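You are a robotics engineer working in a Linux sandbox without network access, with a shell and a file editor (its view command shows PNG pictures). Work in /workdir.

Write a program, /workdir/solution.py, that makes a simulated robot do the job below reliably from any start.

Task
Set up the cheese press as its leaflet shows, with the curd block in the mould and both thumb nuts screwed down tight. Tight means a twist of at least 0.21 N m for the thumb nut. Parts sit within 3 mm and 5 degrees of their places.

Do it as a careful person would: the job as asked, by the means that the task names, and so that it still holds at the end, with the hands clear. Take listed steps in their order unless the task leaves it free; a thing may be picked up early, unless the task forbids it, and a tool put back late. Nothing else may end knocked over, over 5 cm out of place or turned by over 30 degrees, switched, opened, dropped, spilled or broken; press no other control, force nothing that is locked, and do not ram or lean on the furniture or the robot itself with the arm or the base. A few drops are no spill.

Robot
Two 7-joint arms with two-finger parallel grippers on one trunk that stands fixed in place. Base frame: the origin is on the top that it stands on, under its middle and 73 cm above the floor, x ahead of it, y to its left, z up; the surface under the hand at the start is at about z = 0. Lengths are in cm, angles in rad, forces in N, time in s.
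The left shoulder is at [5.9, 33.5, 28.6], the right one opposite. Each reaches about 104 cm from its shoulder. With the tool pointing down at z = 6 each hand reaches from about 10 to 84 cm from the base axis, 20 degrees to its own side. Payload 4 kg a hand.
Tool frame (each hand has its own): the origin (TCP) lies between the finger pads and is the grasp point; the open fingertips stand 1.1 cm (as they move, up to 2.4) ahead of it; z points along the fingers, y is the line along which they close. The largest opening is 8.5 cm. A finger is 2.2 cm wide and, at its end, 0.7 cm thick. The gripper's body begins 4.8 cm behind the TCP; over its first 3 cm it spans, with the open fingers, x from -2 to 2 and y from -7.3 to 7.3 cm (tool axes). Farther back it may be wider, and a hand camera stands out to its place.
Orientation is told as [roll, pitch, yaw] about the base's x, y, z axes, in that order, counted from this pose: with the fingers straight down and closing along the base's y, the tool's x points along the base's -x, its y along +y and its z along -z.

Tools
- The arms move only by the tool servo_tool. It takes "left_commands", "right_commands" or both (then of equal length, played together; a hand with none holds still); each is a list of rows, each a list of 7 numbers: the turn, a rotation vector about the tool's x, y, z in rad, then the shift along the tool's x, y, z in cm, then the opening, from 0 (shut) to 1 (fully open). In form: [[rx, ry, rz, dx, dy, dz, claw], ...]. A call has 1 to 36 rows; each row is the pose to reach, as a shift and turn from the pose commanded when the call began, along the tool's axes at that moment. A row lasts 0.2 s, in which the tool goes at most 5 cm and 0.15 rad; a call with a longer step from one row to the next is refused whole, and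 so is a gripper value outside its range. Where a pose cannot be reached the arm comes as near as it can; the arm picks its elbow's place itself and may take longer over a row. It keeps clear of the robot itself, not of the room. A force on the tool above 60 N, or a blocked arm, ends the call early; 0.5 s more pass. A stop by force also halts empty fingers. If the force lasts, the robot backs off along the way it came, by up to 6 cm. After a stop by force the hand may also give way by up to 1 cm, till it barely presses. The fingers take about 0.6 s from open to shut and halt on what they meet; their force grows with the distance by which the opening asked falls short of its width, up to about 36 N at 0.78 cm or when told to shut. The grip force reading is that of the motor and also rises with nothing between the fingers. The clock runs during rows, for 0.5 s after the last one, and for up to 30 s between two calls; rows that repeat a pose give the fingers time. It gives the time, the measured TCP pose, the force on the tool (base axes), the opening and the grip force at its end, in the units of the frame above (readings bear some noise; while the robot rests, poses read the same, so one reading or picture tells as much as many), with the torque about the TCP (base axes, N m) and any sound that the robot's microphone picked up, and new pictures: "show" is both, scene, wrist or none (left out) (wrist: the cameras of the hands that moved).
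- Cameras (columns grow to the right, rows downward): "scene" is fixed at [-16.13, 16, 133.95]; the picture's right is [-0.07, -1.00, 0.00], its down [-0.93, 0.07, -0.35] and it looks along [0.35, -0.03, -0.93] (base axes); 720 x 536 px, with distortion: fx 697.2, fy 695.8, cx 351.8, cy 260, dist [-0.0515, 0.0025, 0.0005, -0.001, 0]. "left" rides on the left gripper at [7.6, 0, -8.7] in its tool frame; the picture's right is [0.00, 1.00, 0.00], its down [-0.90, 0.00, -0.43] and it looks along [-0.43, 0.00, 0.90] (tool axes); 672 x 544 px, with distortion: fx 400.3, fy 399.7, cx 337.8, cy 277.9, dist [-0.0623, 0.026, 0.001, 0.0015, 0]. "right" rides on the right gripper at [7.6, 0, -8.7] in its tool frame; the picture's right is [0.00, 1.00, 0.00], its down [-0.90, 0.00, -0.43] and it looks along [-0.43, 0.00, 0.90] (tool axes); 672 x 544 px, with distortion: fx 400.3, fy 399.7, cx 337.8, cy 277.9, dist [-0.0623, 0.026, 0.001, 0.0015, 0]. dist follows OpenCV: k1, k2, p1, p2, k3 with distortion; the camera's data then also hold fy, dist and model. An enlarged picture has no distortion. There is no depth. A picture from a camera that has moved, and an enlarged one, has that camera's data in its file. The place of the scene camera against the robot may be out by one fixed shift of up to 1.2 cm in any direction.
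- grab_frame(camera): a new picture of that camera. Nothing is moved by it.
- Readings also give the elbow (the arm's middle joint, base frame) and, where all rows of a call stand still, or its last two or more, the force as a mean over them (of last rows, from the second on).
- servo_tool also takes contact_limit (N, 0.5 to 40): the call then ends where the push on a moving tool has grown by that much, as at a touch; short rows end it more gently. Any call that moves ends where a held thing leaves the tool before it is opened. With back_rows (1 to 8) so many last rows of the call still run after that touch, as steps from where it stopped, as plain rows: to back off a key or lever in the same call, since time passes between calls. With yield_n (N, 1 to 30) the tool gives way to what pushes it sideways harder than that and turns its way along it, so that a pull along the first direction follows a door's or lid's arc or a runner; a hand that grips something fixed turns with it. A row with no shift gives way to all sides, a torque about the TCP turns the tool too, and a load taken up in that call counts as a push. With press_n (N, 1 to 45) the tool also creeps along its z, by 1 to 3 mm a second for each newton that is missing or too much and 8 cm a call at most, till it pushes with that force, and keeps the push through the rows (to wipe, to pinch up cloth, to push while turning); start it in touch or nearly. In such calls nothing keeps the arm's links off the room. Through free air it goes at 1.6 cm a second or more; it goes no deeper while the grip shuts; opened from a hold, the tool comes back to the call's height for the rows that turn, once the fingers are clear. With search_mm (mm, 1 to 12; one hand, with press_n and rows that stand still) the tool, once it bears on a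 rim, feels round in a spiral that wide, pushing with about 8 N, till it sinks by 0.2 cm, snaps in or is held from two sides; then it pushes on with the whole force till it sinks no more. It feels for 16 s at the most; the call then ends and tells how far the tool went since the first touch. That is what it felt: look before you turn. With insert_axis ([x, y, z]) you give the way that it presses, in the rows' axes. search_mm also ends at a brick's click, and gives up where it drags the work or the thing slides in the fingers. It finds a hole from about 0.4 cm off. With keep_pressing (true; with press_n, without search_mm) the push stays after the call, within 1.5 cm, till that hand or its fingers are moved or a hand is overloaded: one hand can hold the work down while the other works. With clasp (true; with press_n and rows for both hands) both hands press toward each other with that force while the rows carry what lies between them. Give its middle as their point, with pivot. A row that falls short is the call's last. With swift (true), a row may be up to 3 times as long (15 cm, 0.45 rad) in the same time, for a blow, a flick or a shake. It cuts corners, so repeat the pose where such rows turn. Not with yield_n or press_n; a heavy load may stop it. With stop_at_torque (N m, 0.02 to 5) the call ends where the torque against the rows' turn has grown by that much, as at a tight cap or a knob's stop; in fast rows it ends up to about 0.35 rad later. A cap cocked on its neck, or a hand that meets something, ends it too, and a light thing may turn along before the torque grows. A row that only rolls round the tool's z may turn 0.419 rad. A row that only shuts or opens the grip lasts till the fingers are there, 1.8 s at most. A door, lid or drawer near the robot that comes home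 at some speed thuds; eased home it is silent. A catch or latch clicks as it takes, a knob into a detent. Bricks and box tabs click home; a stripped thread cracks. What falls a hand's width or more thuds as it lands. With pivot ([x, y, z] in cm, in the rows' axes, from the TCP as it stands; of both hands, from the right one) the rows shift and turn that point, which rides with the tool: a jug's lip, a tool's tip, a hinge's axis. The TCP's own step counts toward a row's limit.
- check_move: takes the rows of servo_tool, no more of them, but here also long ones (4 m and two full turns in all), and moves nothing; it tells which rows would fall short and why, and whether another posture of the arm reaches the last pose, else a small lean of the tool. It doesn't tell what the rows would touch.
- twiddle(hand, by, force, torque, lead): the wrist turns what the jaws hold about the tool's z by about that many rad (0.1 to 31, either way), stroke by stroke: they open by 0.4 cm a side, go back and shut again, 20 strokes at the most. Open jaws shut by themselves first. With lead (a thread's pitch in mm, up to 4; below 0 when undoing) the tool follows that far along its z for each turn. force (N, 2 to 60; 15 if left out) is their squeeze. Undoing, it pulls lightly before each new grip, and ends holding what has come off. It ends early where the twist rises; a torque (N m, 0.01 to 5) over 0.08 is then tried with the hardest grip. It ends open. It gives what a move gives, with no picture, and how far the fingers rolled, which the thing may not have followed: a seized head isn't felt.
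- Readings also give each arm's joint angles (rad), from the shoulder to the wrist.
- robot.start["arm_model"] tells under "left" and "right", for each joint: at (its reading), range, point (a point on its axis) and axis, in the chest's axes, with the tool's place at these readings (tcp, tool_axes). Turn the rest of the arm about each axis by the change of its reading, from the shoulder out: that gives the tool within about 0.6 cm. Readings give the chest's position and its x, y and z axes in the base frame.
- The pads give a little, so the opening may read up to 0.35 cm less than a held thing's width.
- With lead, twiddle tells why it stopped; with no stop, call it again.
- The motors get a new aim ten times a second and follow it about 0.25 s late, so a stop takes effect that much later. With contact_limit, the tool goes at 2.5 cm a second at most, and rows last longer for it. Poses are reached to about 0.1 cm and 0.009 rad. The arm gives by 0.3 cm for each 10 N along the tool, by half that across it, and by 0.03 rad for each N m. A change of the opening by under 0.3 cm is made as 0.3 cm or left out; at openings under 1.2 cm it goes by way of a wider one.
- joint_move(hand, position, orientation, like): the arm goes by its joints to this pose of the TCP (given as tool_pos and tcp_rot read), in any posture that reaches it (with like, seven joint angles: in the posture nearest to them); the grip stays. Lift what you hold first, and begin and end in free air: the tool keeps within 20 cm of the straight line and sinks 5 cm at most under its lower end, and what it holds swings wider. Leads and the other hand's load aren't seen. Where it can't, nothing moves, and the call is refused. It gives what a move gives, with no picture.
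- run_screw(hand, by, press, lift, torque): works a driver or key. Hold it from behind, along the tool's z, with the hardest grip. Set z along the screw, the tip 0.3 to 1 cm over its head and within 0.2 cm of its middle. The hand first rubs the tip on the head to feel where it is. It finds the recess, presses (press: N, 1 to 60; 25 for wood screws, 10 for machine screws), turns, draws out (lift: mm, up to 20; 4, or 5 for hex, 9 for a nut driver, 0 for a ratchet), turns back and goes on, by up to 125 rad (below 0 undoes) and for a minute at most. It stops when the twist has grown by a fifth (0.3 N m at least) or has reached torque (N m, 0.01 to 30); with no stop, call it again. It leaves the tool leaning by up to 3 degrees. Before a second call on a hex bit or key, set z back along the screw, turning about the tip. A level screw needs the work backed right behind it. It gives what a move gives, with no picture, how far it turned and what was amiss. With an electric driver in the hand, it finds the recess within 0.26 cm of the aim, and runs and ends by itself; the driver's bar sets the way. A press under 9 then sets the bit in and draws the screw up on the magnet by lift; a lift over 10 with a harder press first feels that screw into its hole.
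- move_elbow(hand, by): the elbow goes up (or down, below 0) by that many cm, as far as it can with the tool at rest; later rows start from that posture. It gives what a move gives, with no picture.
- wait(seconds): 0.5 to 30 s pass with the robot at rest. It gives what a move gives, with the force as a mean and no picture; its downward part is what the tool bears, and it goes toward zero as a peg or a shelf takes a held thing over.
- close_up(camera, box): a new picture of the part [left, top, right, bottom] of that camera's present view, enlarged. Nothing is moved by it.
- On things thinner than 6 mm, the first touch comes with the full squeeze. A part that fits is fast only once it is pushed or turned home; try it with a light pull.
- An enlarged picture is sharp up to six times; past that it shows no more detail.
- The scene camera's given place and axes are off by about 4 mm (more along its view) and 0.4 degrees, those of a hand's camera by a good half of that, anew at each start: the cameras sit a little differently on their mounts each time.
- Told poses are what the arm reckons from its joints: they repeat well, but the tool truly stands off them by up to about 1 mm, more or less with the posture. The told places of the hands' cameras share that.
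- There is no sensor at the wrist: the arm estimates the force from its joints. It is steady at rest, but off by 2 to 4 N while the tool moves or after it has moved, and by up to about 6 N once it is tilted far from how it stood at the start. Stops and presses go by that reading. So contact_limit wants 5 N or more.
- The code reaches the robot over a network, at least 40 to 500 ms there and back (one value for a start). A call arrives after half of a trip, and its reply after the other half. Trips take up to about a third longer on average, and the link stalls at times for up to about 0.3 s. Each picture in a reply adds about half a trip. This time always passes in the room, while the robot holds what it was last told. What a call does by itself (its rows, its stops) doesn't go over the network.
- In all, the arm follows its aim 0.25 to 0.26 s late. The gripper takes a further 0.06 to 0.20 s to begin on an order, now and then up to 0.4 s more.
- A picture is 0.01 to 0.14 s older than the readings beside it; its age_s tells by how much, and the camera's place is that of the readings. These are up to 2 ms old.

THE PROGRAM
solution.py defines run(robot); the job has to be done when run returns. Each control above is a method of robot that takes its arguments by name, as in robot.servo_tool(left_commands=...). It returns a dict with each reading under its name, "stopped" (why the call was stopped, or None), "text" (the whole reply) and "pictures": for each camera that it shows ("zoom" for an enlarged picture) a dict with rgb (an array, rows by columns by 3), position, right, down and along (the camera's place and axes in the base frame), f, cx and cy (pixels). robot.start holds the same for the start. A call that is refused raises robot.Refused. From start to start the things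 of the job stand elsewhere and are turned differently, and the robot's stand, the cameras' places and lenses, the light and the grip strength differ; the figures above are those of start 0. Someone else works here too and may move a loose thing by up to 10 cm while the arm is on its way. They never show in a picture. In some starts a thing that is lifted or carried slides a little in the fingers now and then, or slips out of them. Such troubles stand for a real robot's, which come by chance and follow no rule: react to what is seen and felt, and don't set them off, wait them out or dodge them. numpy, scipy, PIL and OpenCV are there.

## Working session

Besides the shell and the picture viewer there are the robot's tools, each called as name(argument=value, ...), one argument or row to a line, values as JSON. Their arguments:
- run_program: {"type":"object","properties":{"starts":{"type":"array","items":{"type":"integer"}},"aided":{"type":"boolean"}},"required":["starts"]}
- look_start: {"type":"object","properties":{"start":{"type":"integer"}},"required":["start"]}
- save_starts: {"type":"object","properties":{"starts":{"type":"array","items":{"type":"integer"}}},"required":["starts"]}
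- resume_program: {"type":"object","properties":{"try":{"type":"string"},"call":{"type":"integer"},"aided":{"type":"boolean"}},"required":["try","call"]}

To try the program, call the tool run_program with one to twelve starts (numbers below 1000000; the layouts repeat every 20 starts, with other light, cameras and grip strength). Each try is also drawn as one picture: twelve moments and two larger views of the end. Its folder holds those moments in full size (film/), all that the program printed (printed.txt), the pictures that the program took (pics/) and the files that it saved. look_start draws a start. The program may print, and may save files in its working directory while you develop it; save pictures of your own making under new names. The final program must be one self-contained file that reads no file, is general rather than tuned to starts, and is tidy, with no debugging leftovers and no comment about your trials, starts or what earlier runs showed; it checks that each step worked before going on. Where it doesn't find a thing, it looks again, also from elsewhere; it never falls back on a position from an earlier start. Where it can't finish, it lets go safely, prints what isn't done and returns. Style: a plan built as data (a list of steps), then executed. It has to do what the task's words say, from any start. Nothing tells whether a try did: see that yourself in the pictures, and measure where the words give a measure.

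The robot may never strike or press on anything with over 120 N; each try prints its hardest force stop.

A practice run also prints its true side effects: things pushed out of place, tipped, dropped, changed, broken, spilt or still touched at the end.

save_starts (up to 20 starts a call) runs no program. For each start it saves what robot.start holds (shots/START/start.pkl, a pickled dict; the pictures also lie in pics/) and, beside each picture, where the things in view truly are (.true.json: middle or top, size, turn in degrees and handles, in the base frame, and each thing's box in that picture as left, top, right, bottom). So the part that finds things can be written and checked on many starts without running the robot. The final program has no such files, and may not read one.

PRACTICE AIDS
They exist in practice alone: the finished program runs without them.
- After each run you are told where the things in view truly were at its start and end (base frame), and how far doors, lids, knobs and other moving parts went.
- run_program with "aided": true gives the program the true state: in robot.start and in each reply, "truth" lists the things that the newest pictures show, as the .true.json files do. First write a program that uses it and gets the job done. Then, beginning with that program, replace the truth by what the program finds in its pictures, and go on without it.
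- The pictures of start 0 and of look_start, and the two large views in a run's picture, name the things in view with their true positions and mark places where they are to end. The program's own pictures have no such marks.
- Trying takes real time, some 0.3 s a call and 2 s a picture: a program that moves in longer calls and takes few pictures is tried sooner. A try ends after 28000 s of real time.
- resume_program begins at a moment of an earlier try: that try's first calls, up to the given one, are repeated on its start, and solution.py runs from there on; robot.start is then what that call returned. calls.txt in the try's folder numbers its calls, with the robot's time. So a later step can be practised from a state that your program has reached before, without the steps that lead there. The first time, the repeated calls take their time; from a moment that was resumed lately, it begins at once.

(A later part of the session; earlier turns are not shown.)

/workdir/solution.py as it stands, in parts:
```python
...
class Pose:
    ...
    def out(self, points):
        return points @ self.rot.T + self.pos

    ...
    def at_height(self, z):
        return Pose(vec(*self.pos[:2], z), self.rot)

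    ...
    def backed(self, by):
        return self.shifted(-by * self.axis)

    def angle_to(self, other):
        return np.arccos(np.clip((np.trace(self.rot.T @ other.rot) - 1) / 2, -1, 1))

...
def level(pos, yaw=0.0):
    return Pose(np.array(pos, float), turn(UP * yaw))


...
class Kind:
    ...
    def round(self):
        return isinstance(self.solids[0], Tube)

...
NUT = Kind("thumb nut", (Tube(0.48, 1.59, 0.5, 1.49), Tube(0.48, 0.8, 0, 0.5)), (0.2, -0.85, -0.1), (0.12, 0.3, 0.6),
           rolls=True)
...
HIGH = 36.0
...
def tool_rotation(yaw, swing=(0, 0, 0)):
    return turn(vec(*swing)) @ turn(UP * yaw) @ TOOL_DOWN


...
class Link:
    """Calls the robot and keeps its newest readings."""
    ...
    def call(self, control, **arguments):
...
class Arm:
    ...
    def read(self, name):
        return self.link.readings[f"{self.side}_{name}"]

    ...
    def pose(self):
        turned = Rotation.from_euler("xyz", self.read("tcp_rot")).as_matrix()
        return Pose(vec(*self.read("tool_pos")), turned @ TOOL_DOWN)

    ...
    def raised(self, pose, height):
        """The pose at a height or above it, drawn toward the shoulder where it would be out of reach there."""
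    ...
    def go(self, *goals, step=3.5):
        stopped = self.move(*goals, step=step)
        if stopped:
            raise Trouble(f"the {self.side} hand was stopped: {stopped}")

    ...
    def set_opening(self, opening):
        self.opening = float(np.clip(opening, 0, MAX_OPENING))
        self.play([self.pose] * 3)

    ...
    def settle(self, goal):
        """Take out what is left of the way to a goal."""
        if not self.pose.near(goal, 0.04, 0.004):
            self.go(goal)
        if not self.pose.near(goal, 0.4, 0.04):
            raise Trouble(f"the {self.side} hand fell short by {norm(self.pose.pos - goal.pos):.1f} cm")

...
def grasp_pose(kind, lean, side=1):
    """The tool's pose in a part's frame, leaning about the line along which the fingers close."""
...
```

```bash
cd /workdir && cp dev/final_v1.py solution.py && grep -E "twiddle|twist|reach " runs/043_start80/log.txt | cut -c1-200; cat dev/t_nuts.py | head -30; ls runs | awk -F_ '{print $1}' | uniq | tr '\n' ' '; grep -l -i "torque" runs/0[0-2]*/printed.txt runs/0[0-2]*/log.txt 2>/dev/null | head -30
```

```text
[269 t653]  reach left thumb nut at [40.5, 6.8, 18.8] tilt 0 err [0.03, -0.01, -0.0] ttilt 0 0.84/77/0.06
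[270 t704]  twist 13.0 0.22 False 13.003
[280 t730]  reach left thumb nut at [40.6, 6.7, 18.5] tilt 0 err [0.09, -0.05, 0.04] ttilt 0 0.87/75/0.08
[281 t780]  twist 13.0 0.22 False 13.003
[291 t806]  reach left thumb nut at [40.5, 6.7, 18.3] tilt 0 err [0.03, -0.06, 0.08] ttilt 0 0.82/77/0.05
[292 t842]  twist 8.7 0.22 False 8.692
[302 t868]  reach left thumb nut at [40.5, 6.7, 18.1] tilt 0 err [0.02, -0.06, 0.0] ttilt 0 0.84/77/0.04
[311 t889]  reach left thumb nut at [40.5, 21.2, 18.8] tilt 0 err [0.01, 0.02, -0.0] ttilt 0 0.76/76/0.05
[312 t940]  twist 13.0 0.22 False 13.003
[323 t967]  reach left thumb nut at [40.6, 21.2, 18.5] tilt 0 err [0.08, -0.03, 0.04] ttilt 0 0.87/75/0.07
[324 t1018]  twist 13.0 0.22 False 13.003
[335 t1044]  reach left thumb nut at [40.5, 21.3, 18.3] tilt 0 err [0.01, 0.05, 0.08] ttilt 0 0.86/78/0.02
[336 t1080]  twist 8.7 0.22 False 8.692
[345 t1102]  reach left thumb nut at [40.5, 21.2, 18.1] tilt 0 err [0.01, -0.03, 0.0] ttilt 0 0.74/77/0.01
[352 t1111]  reach left thumb nut at [40.5, 21.2, 18.1] tilt 0 err [-0.0, -0.03, 0.0] ttilt 0 0.73/77/0.02
[353 t1131]  twist 3.1 0.22 False 3.142
[354 t1152]  twist 3.1 0.22 False 3.142
[355 t1165]   STOP twiddle the twist at the wrist rose to the torque asked for F [0.0, -0.1, 1.1]
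[355 t1165]  twist 3.1 0.22 True 0.035
[356 t1180]   STOP twiddle the twist at the wrist rose to the torque asked for F [-0.3, -1.0, 0.5]
[356 t1180]  twist 3.1 0.22 True 0.209
[357 t1202]  twist 3.1 0.45 False 3.142
[368 t1231]  reach left thumb nut at [40.5, 6.8, 18.1] tilt 0 err [0.0, -0.13, 0.0] ttilt 0 0.84/77/0.04
[369 t1248]   STOP twiddle the twist at the wrist rose to the torque asked for F [-1.2, -1.0, 0.5]
[369 t1248]  twist 3.1 0.22 True 0.838
[370 t1261]   STOP twiddle the twist at the wrist rose to the torque asked for F [-0.7, -0.2, 0.5]
[370 t1261]  twist 3.1 0.22 True 0.035
[371 t1291]   STOP twiddle the twist at the wrist rose to the torque asked for F [-1.2, -0.9, 0.3]
[371 t1291]  twist 3.1 0.45 True 2.566
[378 t1302]  reach left thumb nut at [40.5, 21.2, 17.9] tilt 0 err [0.01, -0.06, 0.01] ttilt 0 0.74/77/0.04
[379 t1315]   STOP twiddle the twist at the wrist rose to the torque asked for F [-0.5, -1.3, -0.9]
[379 t1315]  twist 3.1 0.22 True 0.035
[380 t1328]   STOP twiddle the twist at the wrist rose to the torque asked for F [0.1, 0.1, -0.3]
[380 t1328]  twist 3.1 0.22 True 0.035
[381 t1356]   STOP twiddle the twist at the wrist rose to the torque asked for F [-1.2, -0.7, -1.1]
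[381 t1356]  twist 3.1 0.45 True 1.484
[392 t1385]  reach left thumb nut at [40.5, 6.8, 18.0] tilt 0 err [0.03, -0.11, 0.04] ttilt 0 0.87/77/0.05
[393 t1398]   STOP twiddle the twist at the wrist rose to the torque asked for F [0.1, -1.4, -0.3]
[393 t1398]  twist 3.1 0.22 True 0.0
[394 t1411]   STOP twiddle the twist at the wrist rose to the torque asked for F [-0.2, -0.8, -0.6]
[394 t1411]  twist 3.1 0.22 True 0.0
[395 t1432]  twist 3.1 0.45 False 3.142
import sys,glob,pickle
for d in sorted(glob.glob(f'/workdir/runs/{sys.argv[1]}_start*')):
    try: E=pickle.load(open(d+'/events.pkl','rb'))
    except Exception: continue
    print(d)
    for e in [e for e in E if e['by']=='reach_nut'][int(sys.argv[2]) if len(sys.argv)>2 else 0:][:16]:
        T=sorted([t for t in e['truth'] if t['name']=='thumb nut'],key=lambda t:t['centre'][1])
        B=[t for t in e['truth'] if t['name']=='cross bar']
        print('  ',e['call'],round(e['tool'][0][1],1),[(t['yaw'],t['centre'][2]) for t in T],[(b['centre'][2],b['tilt']) for b in B])
002 003 004 005 006 007 008 009 010 011 012 013 014 015 016 017 018 019 020 021 022 023 024 025 026 027 028 029 030 031 032 033 034 035 036 037 038 039 040 041 042 043 044 045 runs/003_start0/printed.txt
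runs/011_start18/printed.txt
runs/021_start19/printed.txt
runs/024_start0/log.txt
runs/024_start1/log.txt
runs/024_start19/log.txt
runs/026_start11/log.txt
runs/026_start15/log.txt
runs/026_start16/log.txt
runs/026_start18/log.txt
runs/026_start3/log.txt
runs/028_start15/log.txt
runs/028_start2/log.txt
runs/028_start4/log.txt
runs/028_start5/log.txt
runs/028_start7/log.txt
runs/029_start10/log.txt
runs/029_start2/log.txt
runs/029_start4/log.txt
runs/029_start6/log.txt
runs/029_start8/log.txt
runs/029_start9/log.txt
```

```bash
cd /workdir && cat runs/003_start0/printed.txt | cut -c1-400 | head -60; echo ------; cat runs/011_start18/printed.txt | cut -c1-300 | tail -40; echo -----; cat runs/021_start19/printed.txt | cut -c1-600 | tail -40
```

```text
['Refused', 'start']
time: 2.9
left_tool_pos: [34.95, 55.08, 31.98]
left_tcp_rot: [-0.003, -0.004, 0.0]
left_force: [1.8, -3.6, -0.7]
left_wrist_torque: [0.41, 0.2, 0.08]
left_grip_width: 8.52
left_grasp_force: 0.1
left_joint angles: [-1.62, 0.661, -1.679, 1.641, 0.654, 1.578, 3.061]
left_elbow: [3.5, 58.23, 62.19]
right_tool_pos: [36.37, -9.51, 36.83]
right_tcp_rot: [-0.002, 0.002, 0.0]
right_force: [-0.1, -0.4, 0.3]
right_wrist_torque: [0.05, 0.0, 0.0]
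right_grip_width: 8.52
right_grasp_force: 0.1
right_joint angles: [0.407, 0.185, -0.309, 1.464, 0.056, 1.503, 2.428]
right_elbow: [13.21, -30.49, 69.99]
left joints allow a turn about the tool's z of: [0.349, -6.283]
chest position: [-0.0, 0.01, 28.58]
chest axes: [[1.0, 0.0, 0.0], [0.0, 1.0, 0.0], [0.0, 0.0, 1.0]]
{'stopped': None, 'time': 2.9, 'left_tool_pos': [34.95, 55.08, 31.98], 'left_tcp_rot': [-0.003, -0.004, 0.0], 'left_force': [1.8, -3.6, -0.7], 'left_wrist_torque': [0.41, 0.2, 0.08], 'left_grip_width': 8.52, 'left_grasp_force': 0.1, 'left_joint angles': [-1.62, 0.661, -1.679, 1.641, 0.654, 1.578, 3.061], 'left_elbow': [3.5, 58.23, 62.19], 'right_tool_pos': [36.37, -9.51, 36.83], 'right_tcp_rot': [
time: 4.7
left_tool_pos: [34.97, 55.02, 31.96]
left_tcp_rot: [0.0, 0.0, -0.001]
left_force: [1.9, -3.0, -0.5]
left_wrist_torque: [0.34, 0.26, -0.01]
left_grip_width: 8.52
left_grasp_force: 0.3
left_joint angles: [-1.614, 0.658, -1.674, 1.641, 0.653, 1.578, 3.06]
left_elbow: [3.7, 58.11, 62.29]
right_tool_pos: [34.94, -25.08, 34.95]
right_tcp_rot: [0.002, 0.002, 0.0]
right_force: [-0.7, 2.9, -0.5]
right_wrist_torque: [-0.43, 0.02, 0.0]
right_grip_width: 8.52
right_grasp_force: 0.0
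right_joint angles: [0.124, -0.021, -0.131, 1.744, -0.005, 1.421, 2.887]
right_elbow: [5.1, -33.7, 70.61]
right joints allow a turn about the tool's z of: [5.934, -0.175]
chest position: [-0.0, 0.01, 28.58]
chest axes: [[1.0, 0.0, 0.0], [0.0, 1.0, 0.0], [0.0, 0.0, 1.0]]
{'stopped': None, 'time': 4.7, 'left_tool_pos': [34.97, 55.02, 31.96], 'left_tcp_rot': [0.0, 0.0, -0.001], 'left_force': [1.9, -3.0, -0.5], 'left_wrist_torque': [0.34, 0.26, -0.01], 'left_grip_width': 8.52, 'left_grasp_force': 0.3, 'left_joint angles': [-1.614, 0.658, -1.674, 1.641, 0.653, 1.578, 3.06], 'left_elbow': [3.7, 58.11, 62.29], 'right_tool_pos': [34.94, -25.08, 34.95], 'right_tcp_rot': [
6.41 times; it has an f, cx and cy of its own {'position': array([-16.13,  16.  , 133.95]), 'right': array([-0.0704, -0.9975,  0.    ]), 'down': array([-0.9326,  0.0658, -0.3548]), 'along': array([ 0.3539, -0.025 , -0.9349]), 'f': 4468.8, 'cx': 126.8, 'cy': 952.5, 'age_s': 0.023}
time: 9.4
left_tool_pos: [34.96, 55.03, 31.97]
left_tcp_rot: [0.002, 0.0, -0.001]
left_force: [1.8, -3.0, -0.5]
left_wrist_torque: [0.34, 0.25, -0.01]
left_grip_width: 8.52
left_grasp_force: 0.0
left_joint angles: [-1.614, 0.656, -1.674, 1.641, 0.653, 1.578, 3.06]
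left_elbow: [3.7, 58.11, 62.29]
right_tool_pos: [42.03, 14.15, 32.02]
right_tcp_rot: [0.0, -0.505, -0.002]
right_force: [-2.2, 2.3, 0.4]
right_wrist_torque: [-0.22, -0.12, -0.24]
right_grip_width: 8.52
right_grasp_force: 0.0
right_joint angles: [0.941, 0.548, -0.372, 1.237, 0.702, 1.281, 1.723]
------
tw 717.3 [40.52, 26.29, 19.96] [-0.022, 0.009, 1.328] F [-1.6, 0.6, -2.6] T -0.11 w 4.71 0.0 the twist at the wrist rose to the torqu
   | fingers rolled: 9.512 | strokes: 7 | stopped: the twist at the wrist rose to the torque asked for
     [([40.5, 19.0, 6.9], -29.0, 0), ([40.5, 19.0, 15.3], -90.0, 2), ([40.5, 11.8, 18.3], -94.0, 0), ([40.5, 26.2, 17.8], -57.0, 0), ([40.5, 19.0, 10.3], -90.0, 0)]
tw 762.2 [40.47, 11.85, 20.0] [0.009, 0.003, -2.292] F [-0.7, 0.4, 1.9] T -0.03 w 4.71 0.0 the twist at the wrist rose to the torqu
   | fingers rolled: 5.079 | strokes: 4 | stopped: the twist at the wrist rose to the torque asked for
     [([40.5, 19.0, 6.8], -29.0, 0), ([40.4, 19.0, 15.2], -90.0, 1), ([40.5, 11.8, 18.2], -25.0, 0), ([40.5, 26.2, 17.8], -55.0, 0), ([40.5, 19.0, 10.3], -90.0, 0)]
tw 774.2 [40.46, 11.83, 19.97] [0.007, 0.004, -2.344] F [-0.3, 0.0, 3.3] T -0.07 w 4.71 0.1 the twist at the wrist rose to the torqu
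   | fingers rolled: 0.017 | strokes: 2 | stopped: the twist at the wrist rose to the torque asked for
     [([40.5, 19.0, 6.8], -29.0, 0), ([40.4, 19.0, 15.2], -90.0, 1), ([40.5, 11.8, 18.2], -28.0, 0), ([40.5, 26.2, 17.8], -54.0, 0), ([40.5, 19.0, 10.3], -90.0, 0)]
  grip 776.3 [40.45, 11.83, 19.97] [0.007, 0.004, -2.344] F [-0.4, -0.1, 3.7] T -0.04 w 3.08 31.9 
 776.3 [40.45, 11.83, 19.97] [0.007, 0.004, -2.344] F [-0.4, -0.1, 3.7] T -0.04 w 3.08 31.9 
 777.3 [40.45, 11.83, 19.97] [0.006, 0.004, -2.348] F [-0.1, -0.1, 3.7] T 0.07 w 3.08 32.8 
 778.3 [40.45, 11.83, 19.97] [0.007, 0.003, -2.355] F [0.0, -0.1, 3.5] T 0.11 w 3.08 32.3 
 779.3 [40.45, 11.83, 19.97] [0.007, 0.003, -2.37] F [0.4, -0.1, 2.5] T 0.25 w 3.08 32.9 
 780.3 [40.45, 11.83, 19.97] [0.005, 0.004, -2.381] F [0.2, -0.6, 2.9] T 0.29 w 3.08 32.9 
 781.4 [40.45, 11.83, 19.97] [0.005, 0.003, -2.392] F [0.4, -0.5, 2.1] T 0.26 w 3.08 32.3 
 782.4 [40.45, 11.83, 19.97] [0.007, 0.003, -2.402] F [0.1, -0.1, 2.1] T 0.24 w 3.08 33.1 
  grip 784.2 [40.45, 11.83, 19.96] [0.007, 0.003, -2.41] F [0.0, 0.1, 2.5] T -0.07 w 4.71 0.1 
     [([40.5, 19.0, 6.8], -30.0, 0), ([40.4, 19.0, 15.2], -91.0, 1), ([40.5, 11.8, 18.2], -32.0, 0), ([40.5, 26.2, 17.8], -54.0, 0), ([40.5, 19.0, 10.3], -90.0, 0)]
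-----
{'left_tool_pos': [17.86, -27.57, 31.22], 'left_tcp_rot': [0.0, -0.007, 2.967], 'left_force': [0.4, 1.4, -0.6], 'left_wrist_torque': [-0.18, -0.02, -0.09], 'left_grip_width': 4.88, 'left_grasp_force': 0.0, 'left_joint angles': [1.237, 0.862, -0.511, 0.581, 0.38, 1.756, -1.34], 'left_elbow': [16.99, 3.2, 56.2], 'right_tool_pos': [30.03, -37.96, 36.01], 'right_elbow': [-0.31, -30.11, 70.1]}
eft hand out of reach, approached as far as the arm can: row 2 (row 2: the arm would meet the other arm; short by 0.6 cm and 0.0 rad)
right_tool_pos: [30.03, -37.96, 36.01]
right_tcp_rot: [-0.002, 0.0, 1.574]
right_force: [0.0, -0.4, -3.3]
right_wrist_torque: [0.17, -0.16, -0.01]
right_grip_width: 3.36
right_grasp_force: 0.0
right_joint angles: [-0.511, -0.162, -0.241, 1.827, -0.04, 1.47, -1.292]
right_elbow: [-0.31, -30.11, 70.1]
left joints allow a turn about the tool's z of: [4.538, -1.047]
chest position: [-0.01, -0.01, 28.56]
chest axes: [[1.0, 0.0, 0.0], [0.0, 1.0, 0.0], [0.0, 0.0, 1.0]]
```

```bash
cd /workdir && python dev/t_nuts.py 043 8 | head -80
```

```text
/workdir/runs/043_start76
   501 31.2 [(101.0, 18.1), (59.0, 18.1)] [(15.3, 0)]
   515 16.8 [(103.0, 18.1), (18.0, 17.9)] [(15.2, 1)]
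   528 31.2 [(-76.0, 18.0), (21.0, 17.9)] [(15.2, 0)]
   538 16.8 [(-75.0, 18.0), (17.0, 17.9)] [(15.2, 0)]
/workdir/runs/043_start77
   354 31.1 [(132.0, 18.1), (-91.0, 18.1)] [(15.3, 0)]
   368 16.8 [(134.0, 18.1), (-144.0, 17.9)] [(15.2, 1)]
   378 31.2 [(-67.0, 18.0), (-142.0, 17.9)] [(15.2, 0)]
   388 16.8 [(-66.0, 18.0), (-148.0, 17.9)] [(15.2, 0)]
/workdir/runs/043_start78
   348 26.0 [(116.0, 18.1), (-103.0, 18.1)] [(15.3, 0)]
   362 11.6 [(116.0, 18.1), (-147.0, 17.9)] [(15.2, 1)]
   372 26.1 [(-60.0, 18.0), (-145.0, 17.9)] [(15.2, 0)]
   382 11.7 [(-60.0, 18.0), (-148.0, 17.9)] [(15.2, 0)]
/workdir/runs/043_start79
   338 11.2 [(-61.0, 18.1), (-64.0, 18.1)] [(15.3, 0)]
   350 -3.2 [(-59.0, 18.1), (-110.0, 17.9)] [(15.2, 1)]
   360 11.2 [(127.0, 18.0), (-106.0, 17.9)] [(15.2, 0)]
   370 -3.2 [(130.0, 18.0), (-110.0, 17.9)] [(15.2, 0)]
/workdir/runs/043_start80
   349 21.2 [(179.0, 18.1), (-81.0, 18.1)] [(15.3, 0)]
   365 6.8 [(179.0, 18.1), (-118.0, 17.9)] [(15.2, 1)]
   375 21.2 [(15.0, 18.0), (-114.0, 17.9)] [(15.2, 0)]
   389 6.8 [(16.0, 18.0), (-118.0, 17.9)] [(15.2, 0)]
/workdir/runs/043_start81
   351 31.2 [(77.0, 18.1), (-176.0, 18.1)] [(15.3, 0)]
   364 16.9 [(78.0, 18.1), (162.0, 17.9)] [(15.2, 1)]
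   377 31.3 [(-90.0, 18.0), (162.0, 17.9)] [(15.2, 0)]
   387 16.8 [(-88.0, 18.0), (158.0, 17.9)] [(15.2, 0)]
/workdir/runs/043_start82
   562 21.2 [(163.0, 18.1), (41.0, 18.1)] [(15.3, 0)]
   576 6.8 [(164.0, 18.1), (-14.0, 17.9)] [(15.2, 1)]
   586 21.2 [(-8.0, 18.0), (-13.0, 17.9)] [(15.2, 0)]
   600 6.9 [(-8.0, 18.0), (-14.0, 17.9)] [(15.2, 0)]
/workdir/runs/043_start83
   343 21.2 [(-30.0, 18.1), (-50.0, 18.1)] [(15.3, 0)]
   358 6.8 [(-28.0, 18.1), (-89.0, 17.9)] [(15.2, 1)]
   370 21.2 [(163.0, 18.0), (-88.0, 17.9)] [(15.2, 0)]
   382 6.8 [(164.0, 18.0), (-91.0, 17.9)] [(15.2, 0)]
/workdir/runs/043_start84
   346 16.2 [(-35.0, 18.1), (-103.0, 18.1)] [(15.3, 0)]
   360 1.8 [(-34.0, 18.1), (-143.0, 17.9)] [(15.2, 1)]
   374 16.2 [(155.0, 18.0), (-142.0, 17.9)] [(15.2, 0)]
   384 1.7 [(155.0, 18.0), (-147.0, 17.9)] [(15.2, 0)]
/workdir/runs/043_start85
   369 16.2 [(-127.0, 18.1), (121.0, 18.1)] [(15.3, 0)]
   383 1.8 [(-126.0, 18.1), (66.0, 17.9)] [(15.2, 1)]
   395 16.3 [(53.0, 18.0), (70.0, 17.9)] [(15.2, 0)]
   407 1.8 [(53.0, 18.0), (66.0, 17.9)] [(15.2, 0)]
/workdir/runs/043_start86
   330 31.2 [(103.0, 18.1), (133.0, 18.1)] [(15.3, 0)]
   344 16.8 [(104.0, 18.1), (103.0, 17.9)] [(15.2, 1)]
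   356 31.2 [(-61.0, 18.0), (108.0, 17.9)] [(15.2, 0)]
   368 16.8 [(-61.0, 18.0), (105.0, 17.9)] [(15.2, 0)]
/workdir/runs/043_start87
   344 16.4 [(32.0, 18.1), (118.0, 18.1)] [(15.3, 0)]
   359 2.0 [(33.0, 18.1), (77.0, 17.9)] [(15.2, 1)]
   372 16.3 [(-133.0, 18.0), (78.0, 17.9)] [(15.2, 0)]
   385 2.0 [(-133.0, 18.0), (77.0, 17.9)] [(15.2, 0)]
```

```bash
cd /workdir && cat > /tmp/gauge.py <<'EOF'

def run(robot):
    import pickle
    st=pickle.loads(_ST)
    for k,v in st.items(): robot.start.setdefault(k,v)
    link=Link(robot); arm=Arm(link,'left')
    for x,y,z in _NUTS:
        tool=level((x,y,z-0.75),np.radians(0))@grasp_pose(NUT,0)
        tool=min((Pose(tool.pos,tool_rotation(a)) for a in np.radians((0,180))),key=arm.strain)
        arm.opening=4.9
        arm.go(arm.raised(arm.pose,HIGH),tool.at_height(HIGH),tool.backed(3)); arm.go(tool,step=0.5); arm.settle(tool)
        for op in (4.9,0,4.9,0):
            arm.set_opening(4.9); arm.go(tool@level((0,0,0),-0.15)); arm.go(tool); arm.set_opening(op); out=[]
            for k in range(8):
                link.call('servo_tool',left_commands=[[0,0,0.03,0,0,0,op/8.5]]*3)
                out.append(arm.read('wrist_torque')[2])
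            print('nut',y,'w',arm.width,'grip',arm.read('grasp_force'),'F',arm.read('force'),'turned',round(float(tool.angle_to(arm.pose)),2),out,'mean',round(np.mean(out[3:]),2))
        print(arm.read('joint angles'))
        arm.set_opening(4.9); arm.go(arm.pose.backed(8),step=1)
EOF
python - <<'EOF'
import pickle
st=pickle.load(open('/workdir/shots/19/start.pkl','rb'))
open('/tmp/gauge.py','a').write(f"\n_ST={pickle.dumps({k:st[k] for k in ('arm_model','chest position')})!r}\n_NUTS=[(40.5,16.8,18.0),(40.5,31.2,17.9)]\n")
EOF
cat src/*.py /tmp/gauge.py > solution.py && python -m py_compile solution.py
```

```text
(no output)
```

resume_program(
  try="runs/044_start101",
  call=460,
)

```text
start 101: the program ran to its end; ended at 1762 s after 106 calls; force stops 0; side effects: none; picture: runs/046_start101/film.png
truly, at the start (base frame, cm): whey dish middle [36.2, 45.7, 1.9], turned -80.0 degrees; draining stand middle [22.6, 44.5, 2.2], turned 66.0 degrees; cheese mould middle [47.9, 7.9, 3.8], turned -56.0 degrees; curd block middle [42.4, -2.8, 3.0], turned -170.0 degrees; mould lid middle [36.5, 8.5, 2.4], turned -90.0 degrees; pressing block middle [34.2, -5.6, 3.0], turned 6.0 degrees; cross bar middle [25.5, 24.0, 3.0], turned -90.0 degrees; spacer collar middle [30.2, 35.3, 1.6], turned -77.0 degrees; spacer collar middle [29.5, 3.5, 1.6], turned -90.0 degrees; thumb nut middle [20.9, 3.3, 1.8], turned -40.0 degrees; thumb nut middle [19.5, -7.3, 0.9], turned 107.0 degrees; lid middle [66.5, 66.0, 16.7], turned -90.0 degrees; glass storage jar middle [66.5, 66.0, 8.2], turned -90.0 degrees; lid middle [66.5, 81.0, 16.7], turned -90.0 degrees; cheese press leaflet middle [64.5, 24.0, 13.3], turned -90.0 degrees; red napkin middle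 [36.5, 74.8, 1.7], its own corners [[34.4, 85.2, 0.1], [27.2, 73.5, 0.5], [35.6, 60.4, 2.6], [46.7, 80.4, 0.1]], 35% lying open
truly, at the end (base frame, cm): whey dish middle [40.4, 23.9, 4.8], turned -95.0 degrees; draining stand middle [40.6, 23.9, 5.5], turned -26.0 degrees; cheese mould middle [40.5, 24.0, 7.6], turned -71.0 degrees; mould lid middle [40.4, 24.0, 10.2], turned -76.0 degrees; pressing block middle [40.4, 24.0, 12.4], turned -102.0 degrees; cross bar middle [40.4, 24.1, 15.2], turned -91.0 degrees; spacer collar middle [40.4, 16.8, 16.7], turned -133.0 degrees; spacer collar middle [40.5, 31.3, 16.6], turned -66.0 degrees; thumb nut middle [40.4, 16.8, 18.0], turned 4.0 degrees; thumb nut middle [40.5, 31.2, 17.9], turned 41.0 degrees; cheese press base middle [40.5, 24.0, 10.3], turned -90.0 degrees; blue work board middle [37.0, 24.0, 1.1], turned -90.0 degrees; cheese press leaflet middle [64.5, 24.0, 13.3], turned -90.0 degrees; teal t-shirt middle [38.8, -21.1, 3.2], its own corners (two of the hem, then the upper outer ends) [[30.9, -21.5, 0.1], [38.1, -20.7, 0.1], [43.7, -30.9, 0.1], [33.3, -13.4, 0.1]], the middle of its top edge [47.2, -23.3, 0.5], 20% lying open; lid middle [66.5, 66.0, 16.7], turned -90.0 degrees
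nut 16.8 w 4.76 grip 0.1 F [4.5, -0.6, -0.8] turned 0.24 [-0.03, 0.07, 0.18, 0.1, -0.06, -0.07, 0.06, 0.08] mean 0.02
nut 16.8 w 3.12 grip 24.3 F [3.9, -1.7, -0.3] turned 0.23 [0.08, 0.07, 0.05, 0.11, -0.04, 0.15, 0.24, 0.54] mean 0.2
nut 16.8 w 4.96 grip 0.1 F [4.8, 0.0, -0.1] turned 0.24 [0.12, 0.07, -0.04, -0.03, -0.09, 0.05, 0.1, 0.17] mean 0.04
nut 16.8 w 3.12 grip 24.8 F [5.1, -2.6, -1.1] turned 0.22 [0.09, 0.14, 0.25, 0.04, 0.1, 0.13, 0.34, 0.54] mean 0.23
[-0.286, 0.492, -1.021, 1.857, 0.476, 1.063, -0.7]
nut 31.2 w 4.96 grip 0.0 F [4.2, -0.5, -0.1] turned 0.24 [-0.11, 0.03, 0.21, 0.01, 0.12, 0.05, 0.12, 0.09] mean 0.08
nut 31.2 w 3.16 grip 24.8 F [3.9, 0.0, 1.5] turned 0.23 [0.26, 0.27, 0.28, 0.2, 0.44, 0.27, 0.54, 0.45] mean 0.38
nut 31.2 w 4.88 grip 0.0 F [3.5, -1.4, 0.2] turned 0.24 [-0.06, 0.04, 0.07, 0.13, -0.08, -0.06, 0.16, 0.07] mean 0.04
nut 31.2 w 3.16 grip 24.7 F [4.1, -1.0, -0.9] turned 0.23 [0.11, 0.06, 0.25, 0.4, 0.43, 0.45, 0.28, 0.34] mean 0.38
[-0.75, 0.408, -1.058, 1.965, 0.422, 1.005, -0.271]
```

```bash
cd /workdir && cp dev/final_v1.py solution.py && cmp solution.py runs/044_start101/solution.py && echo restored
```

```text
restored
```

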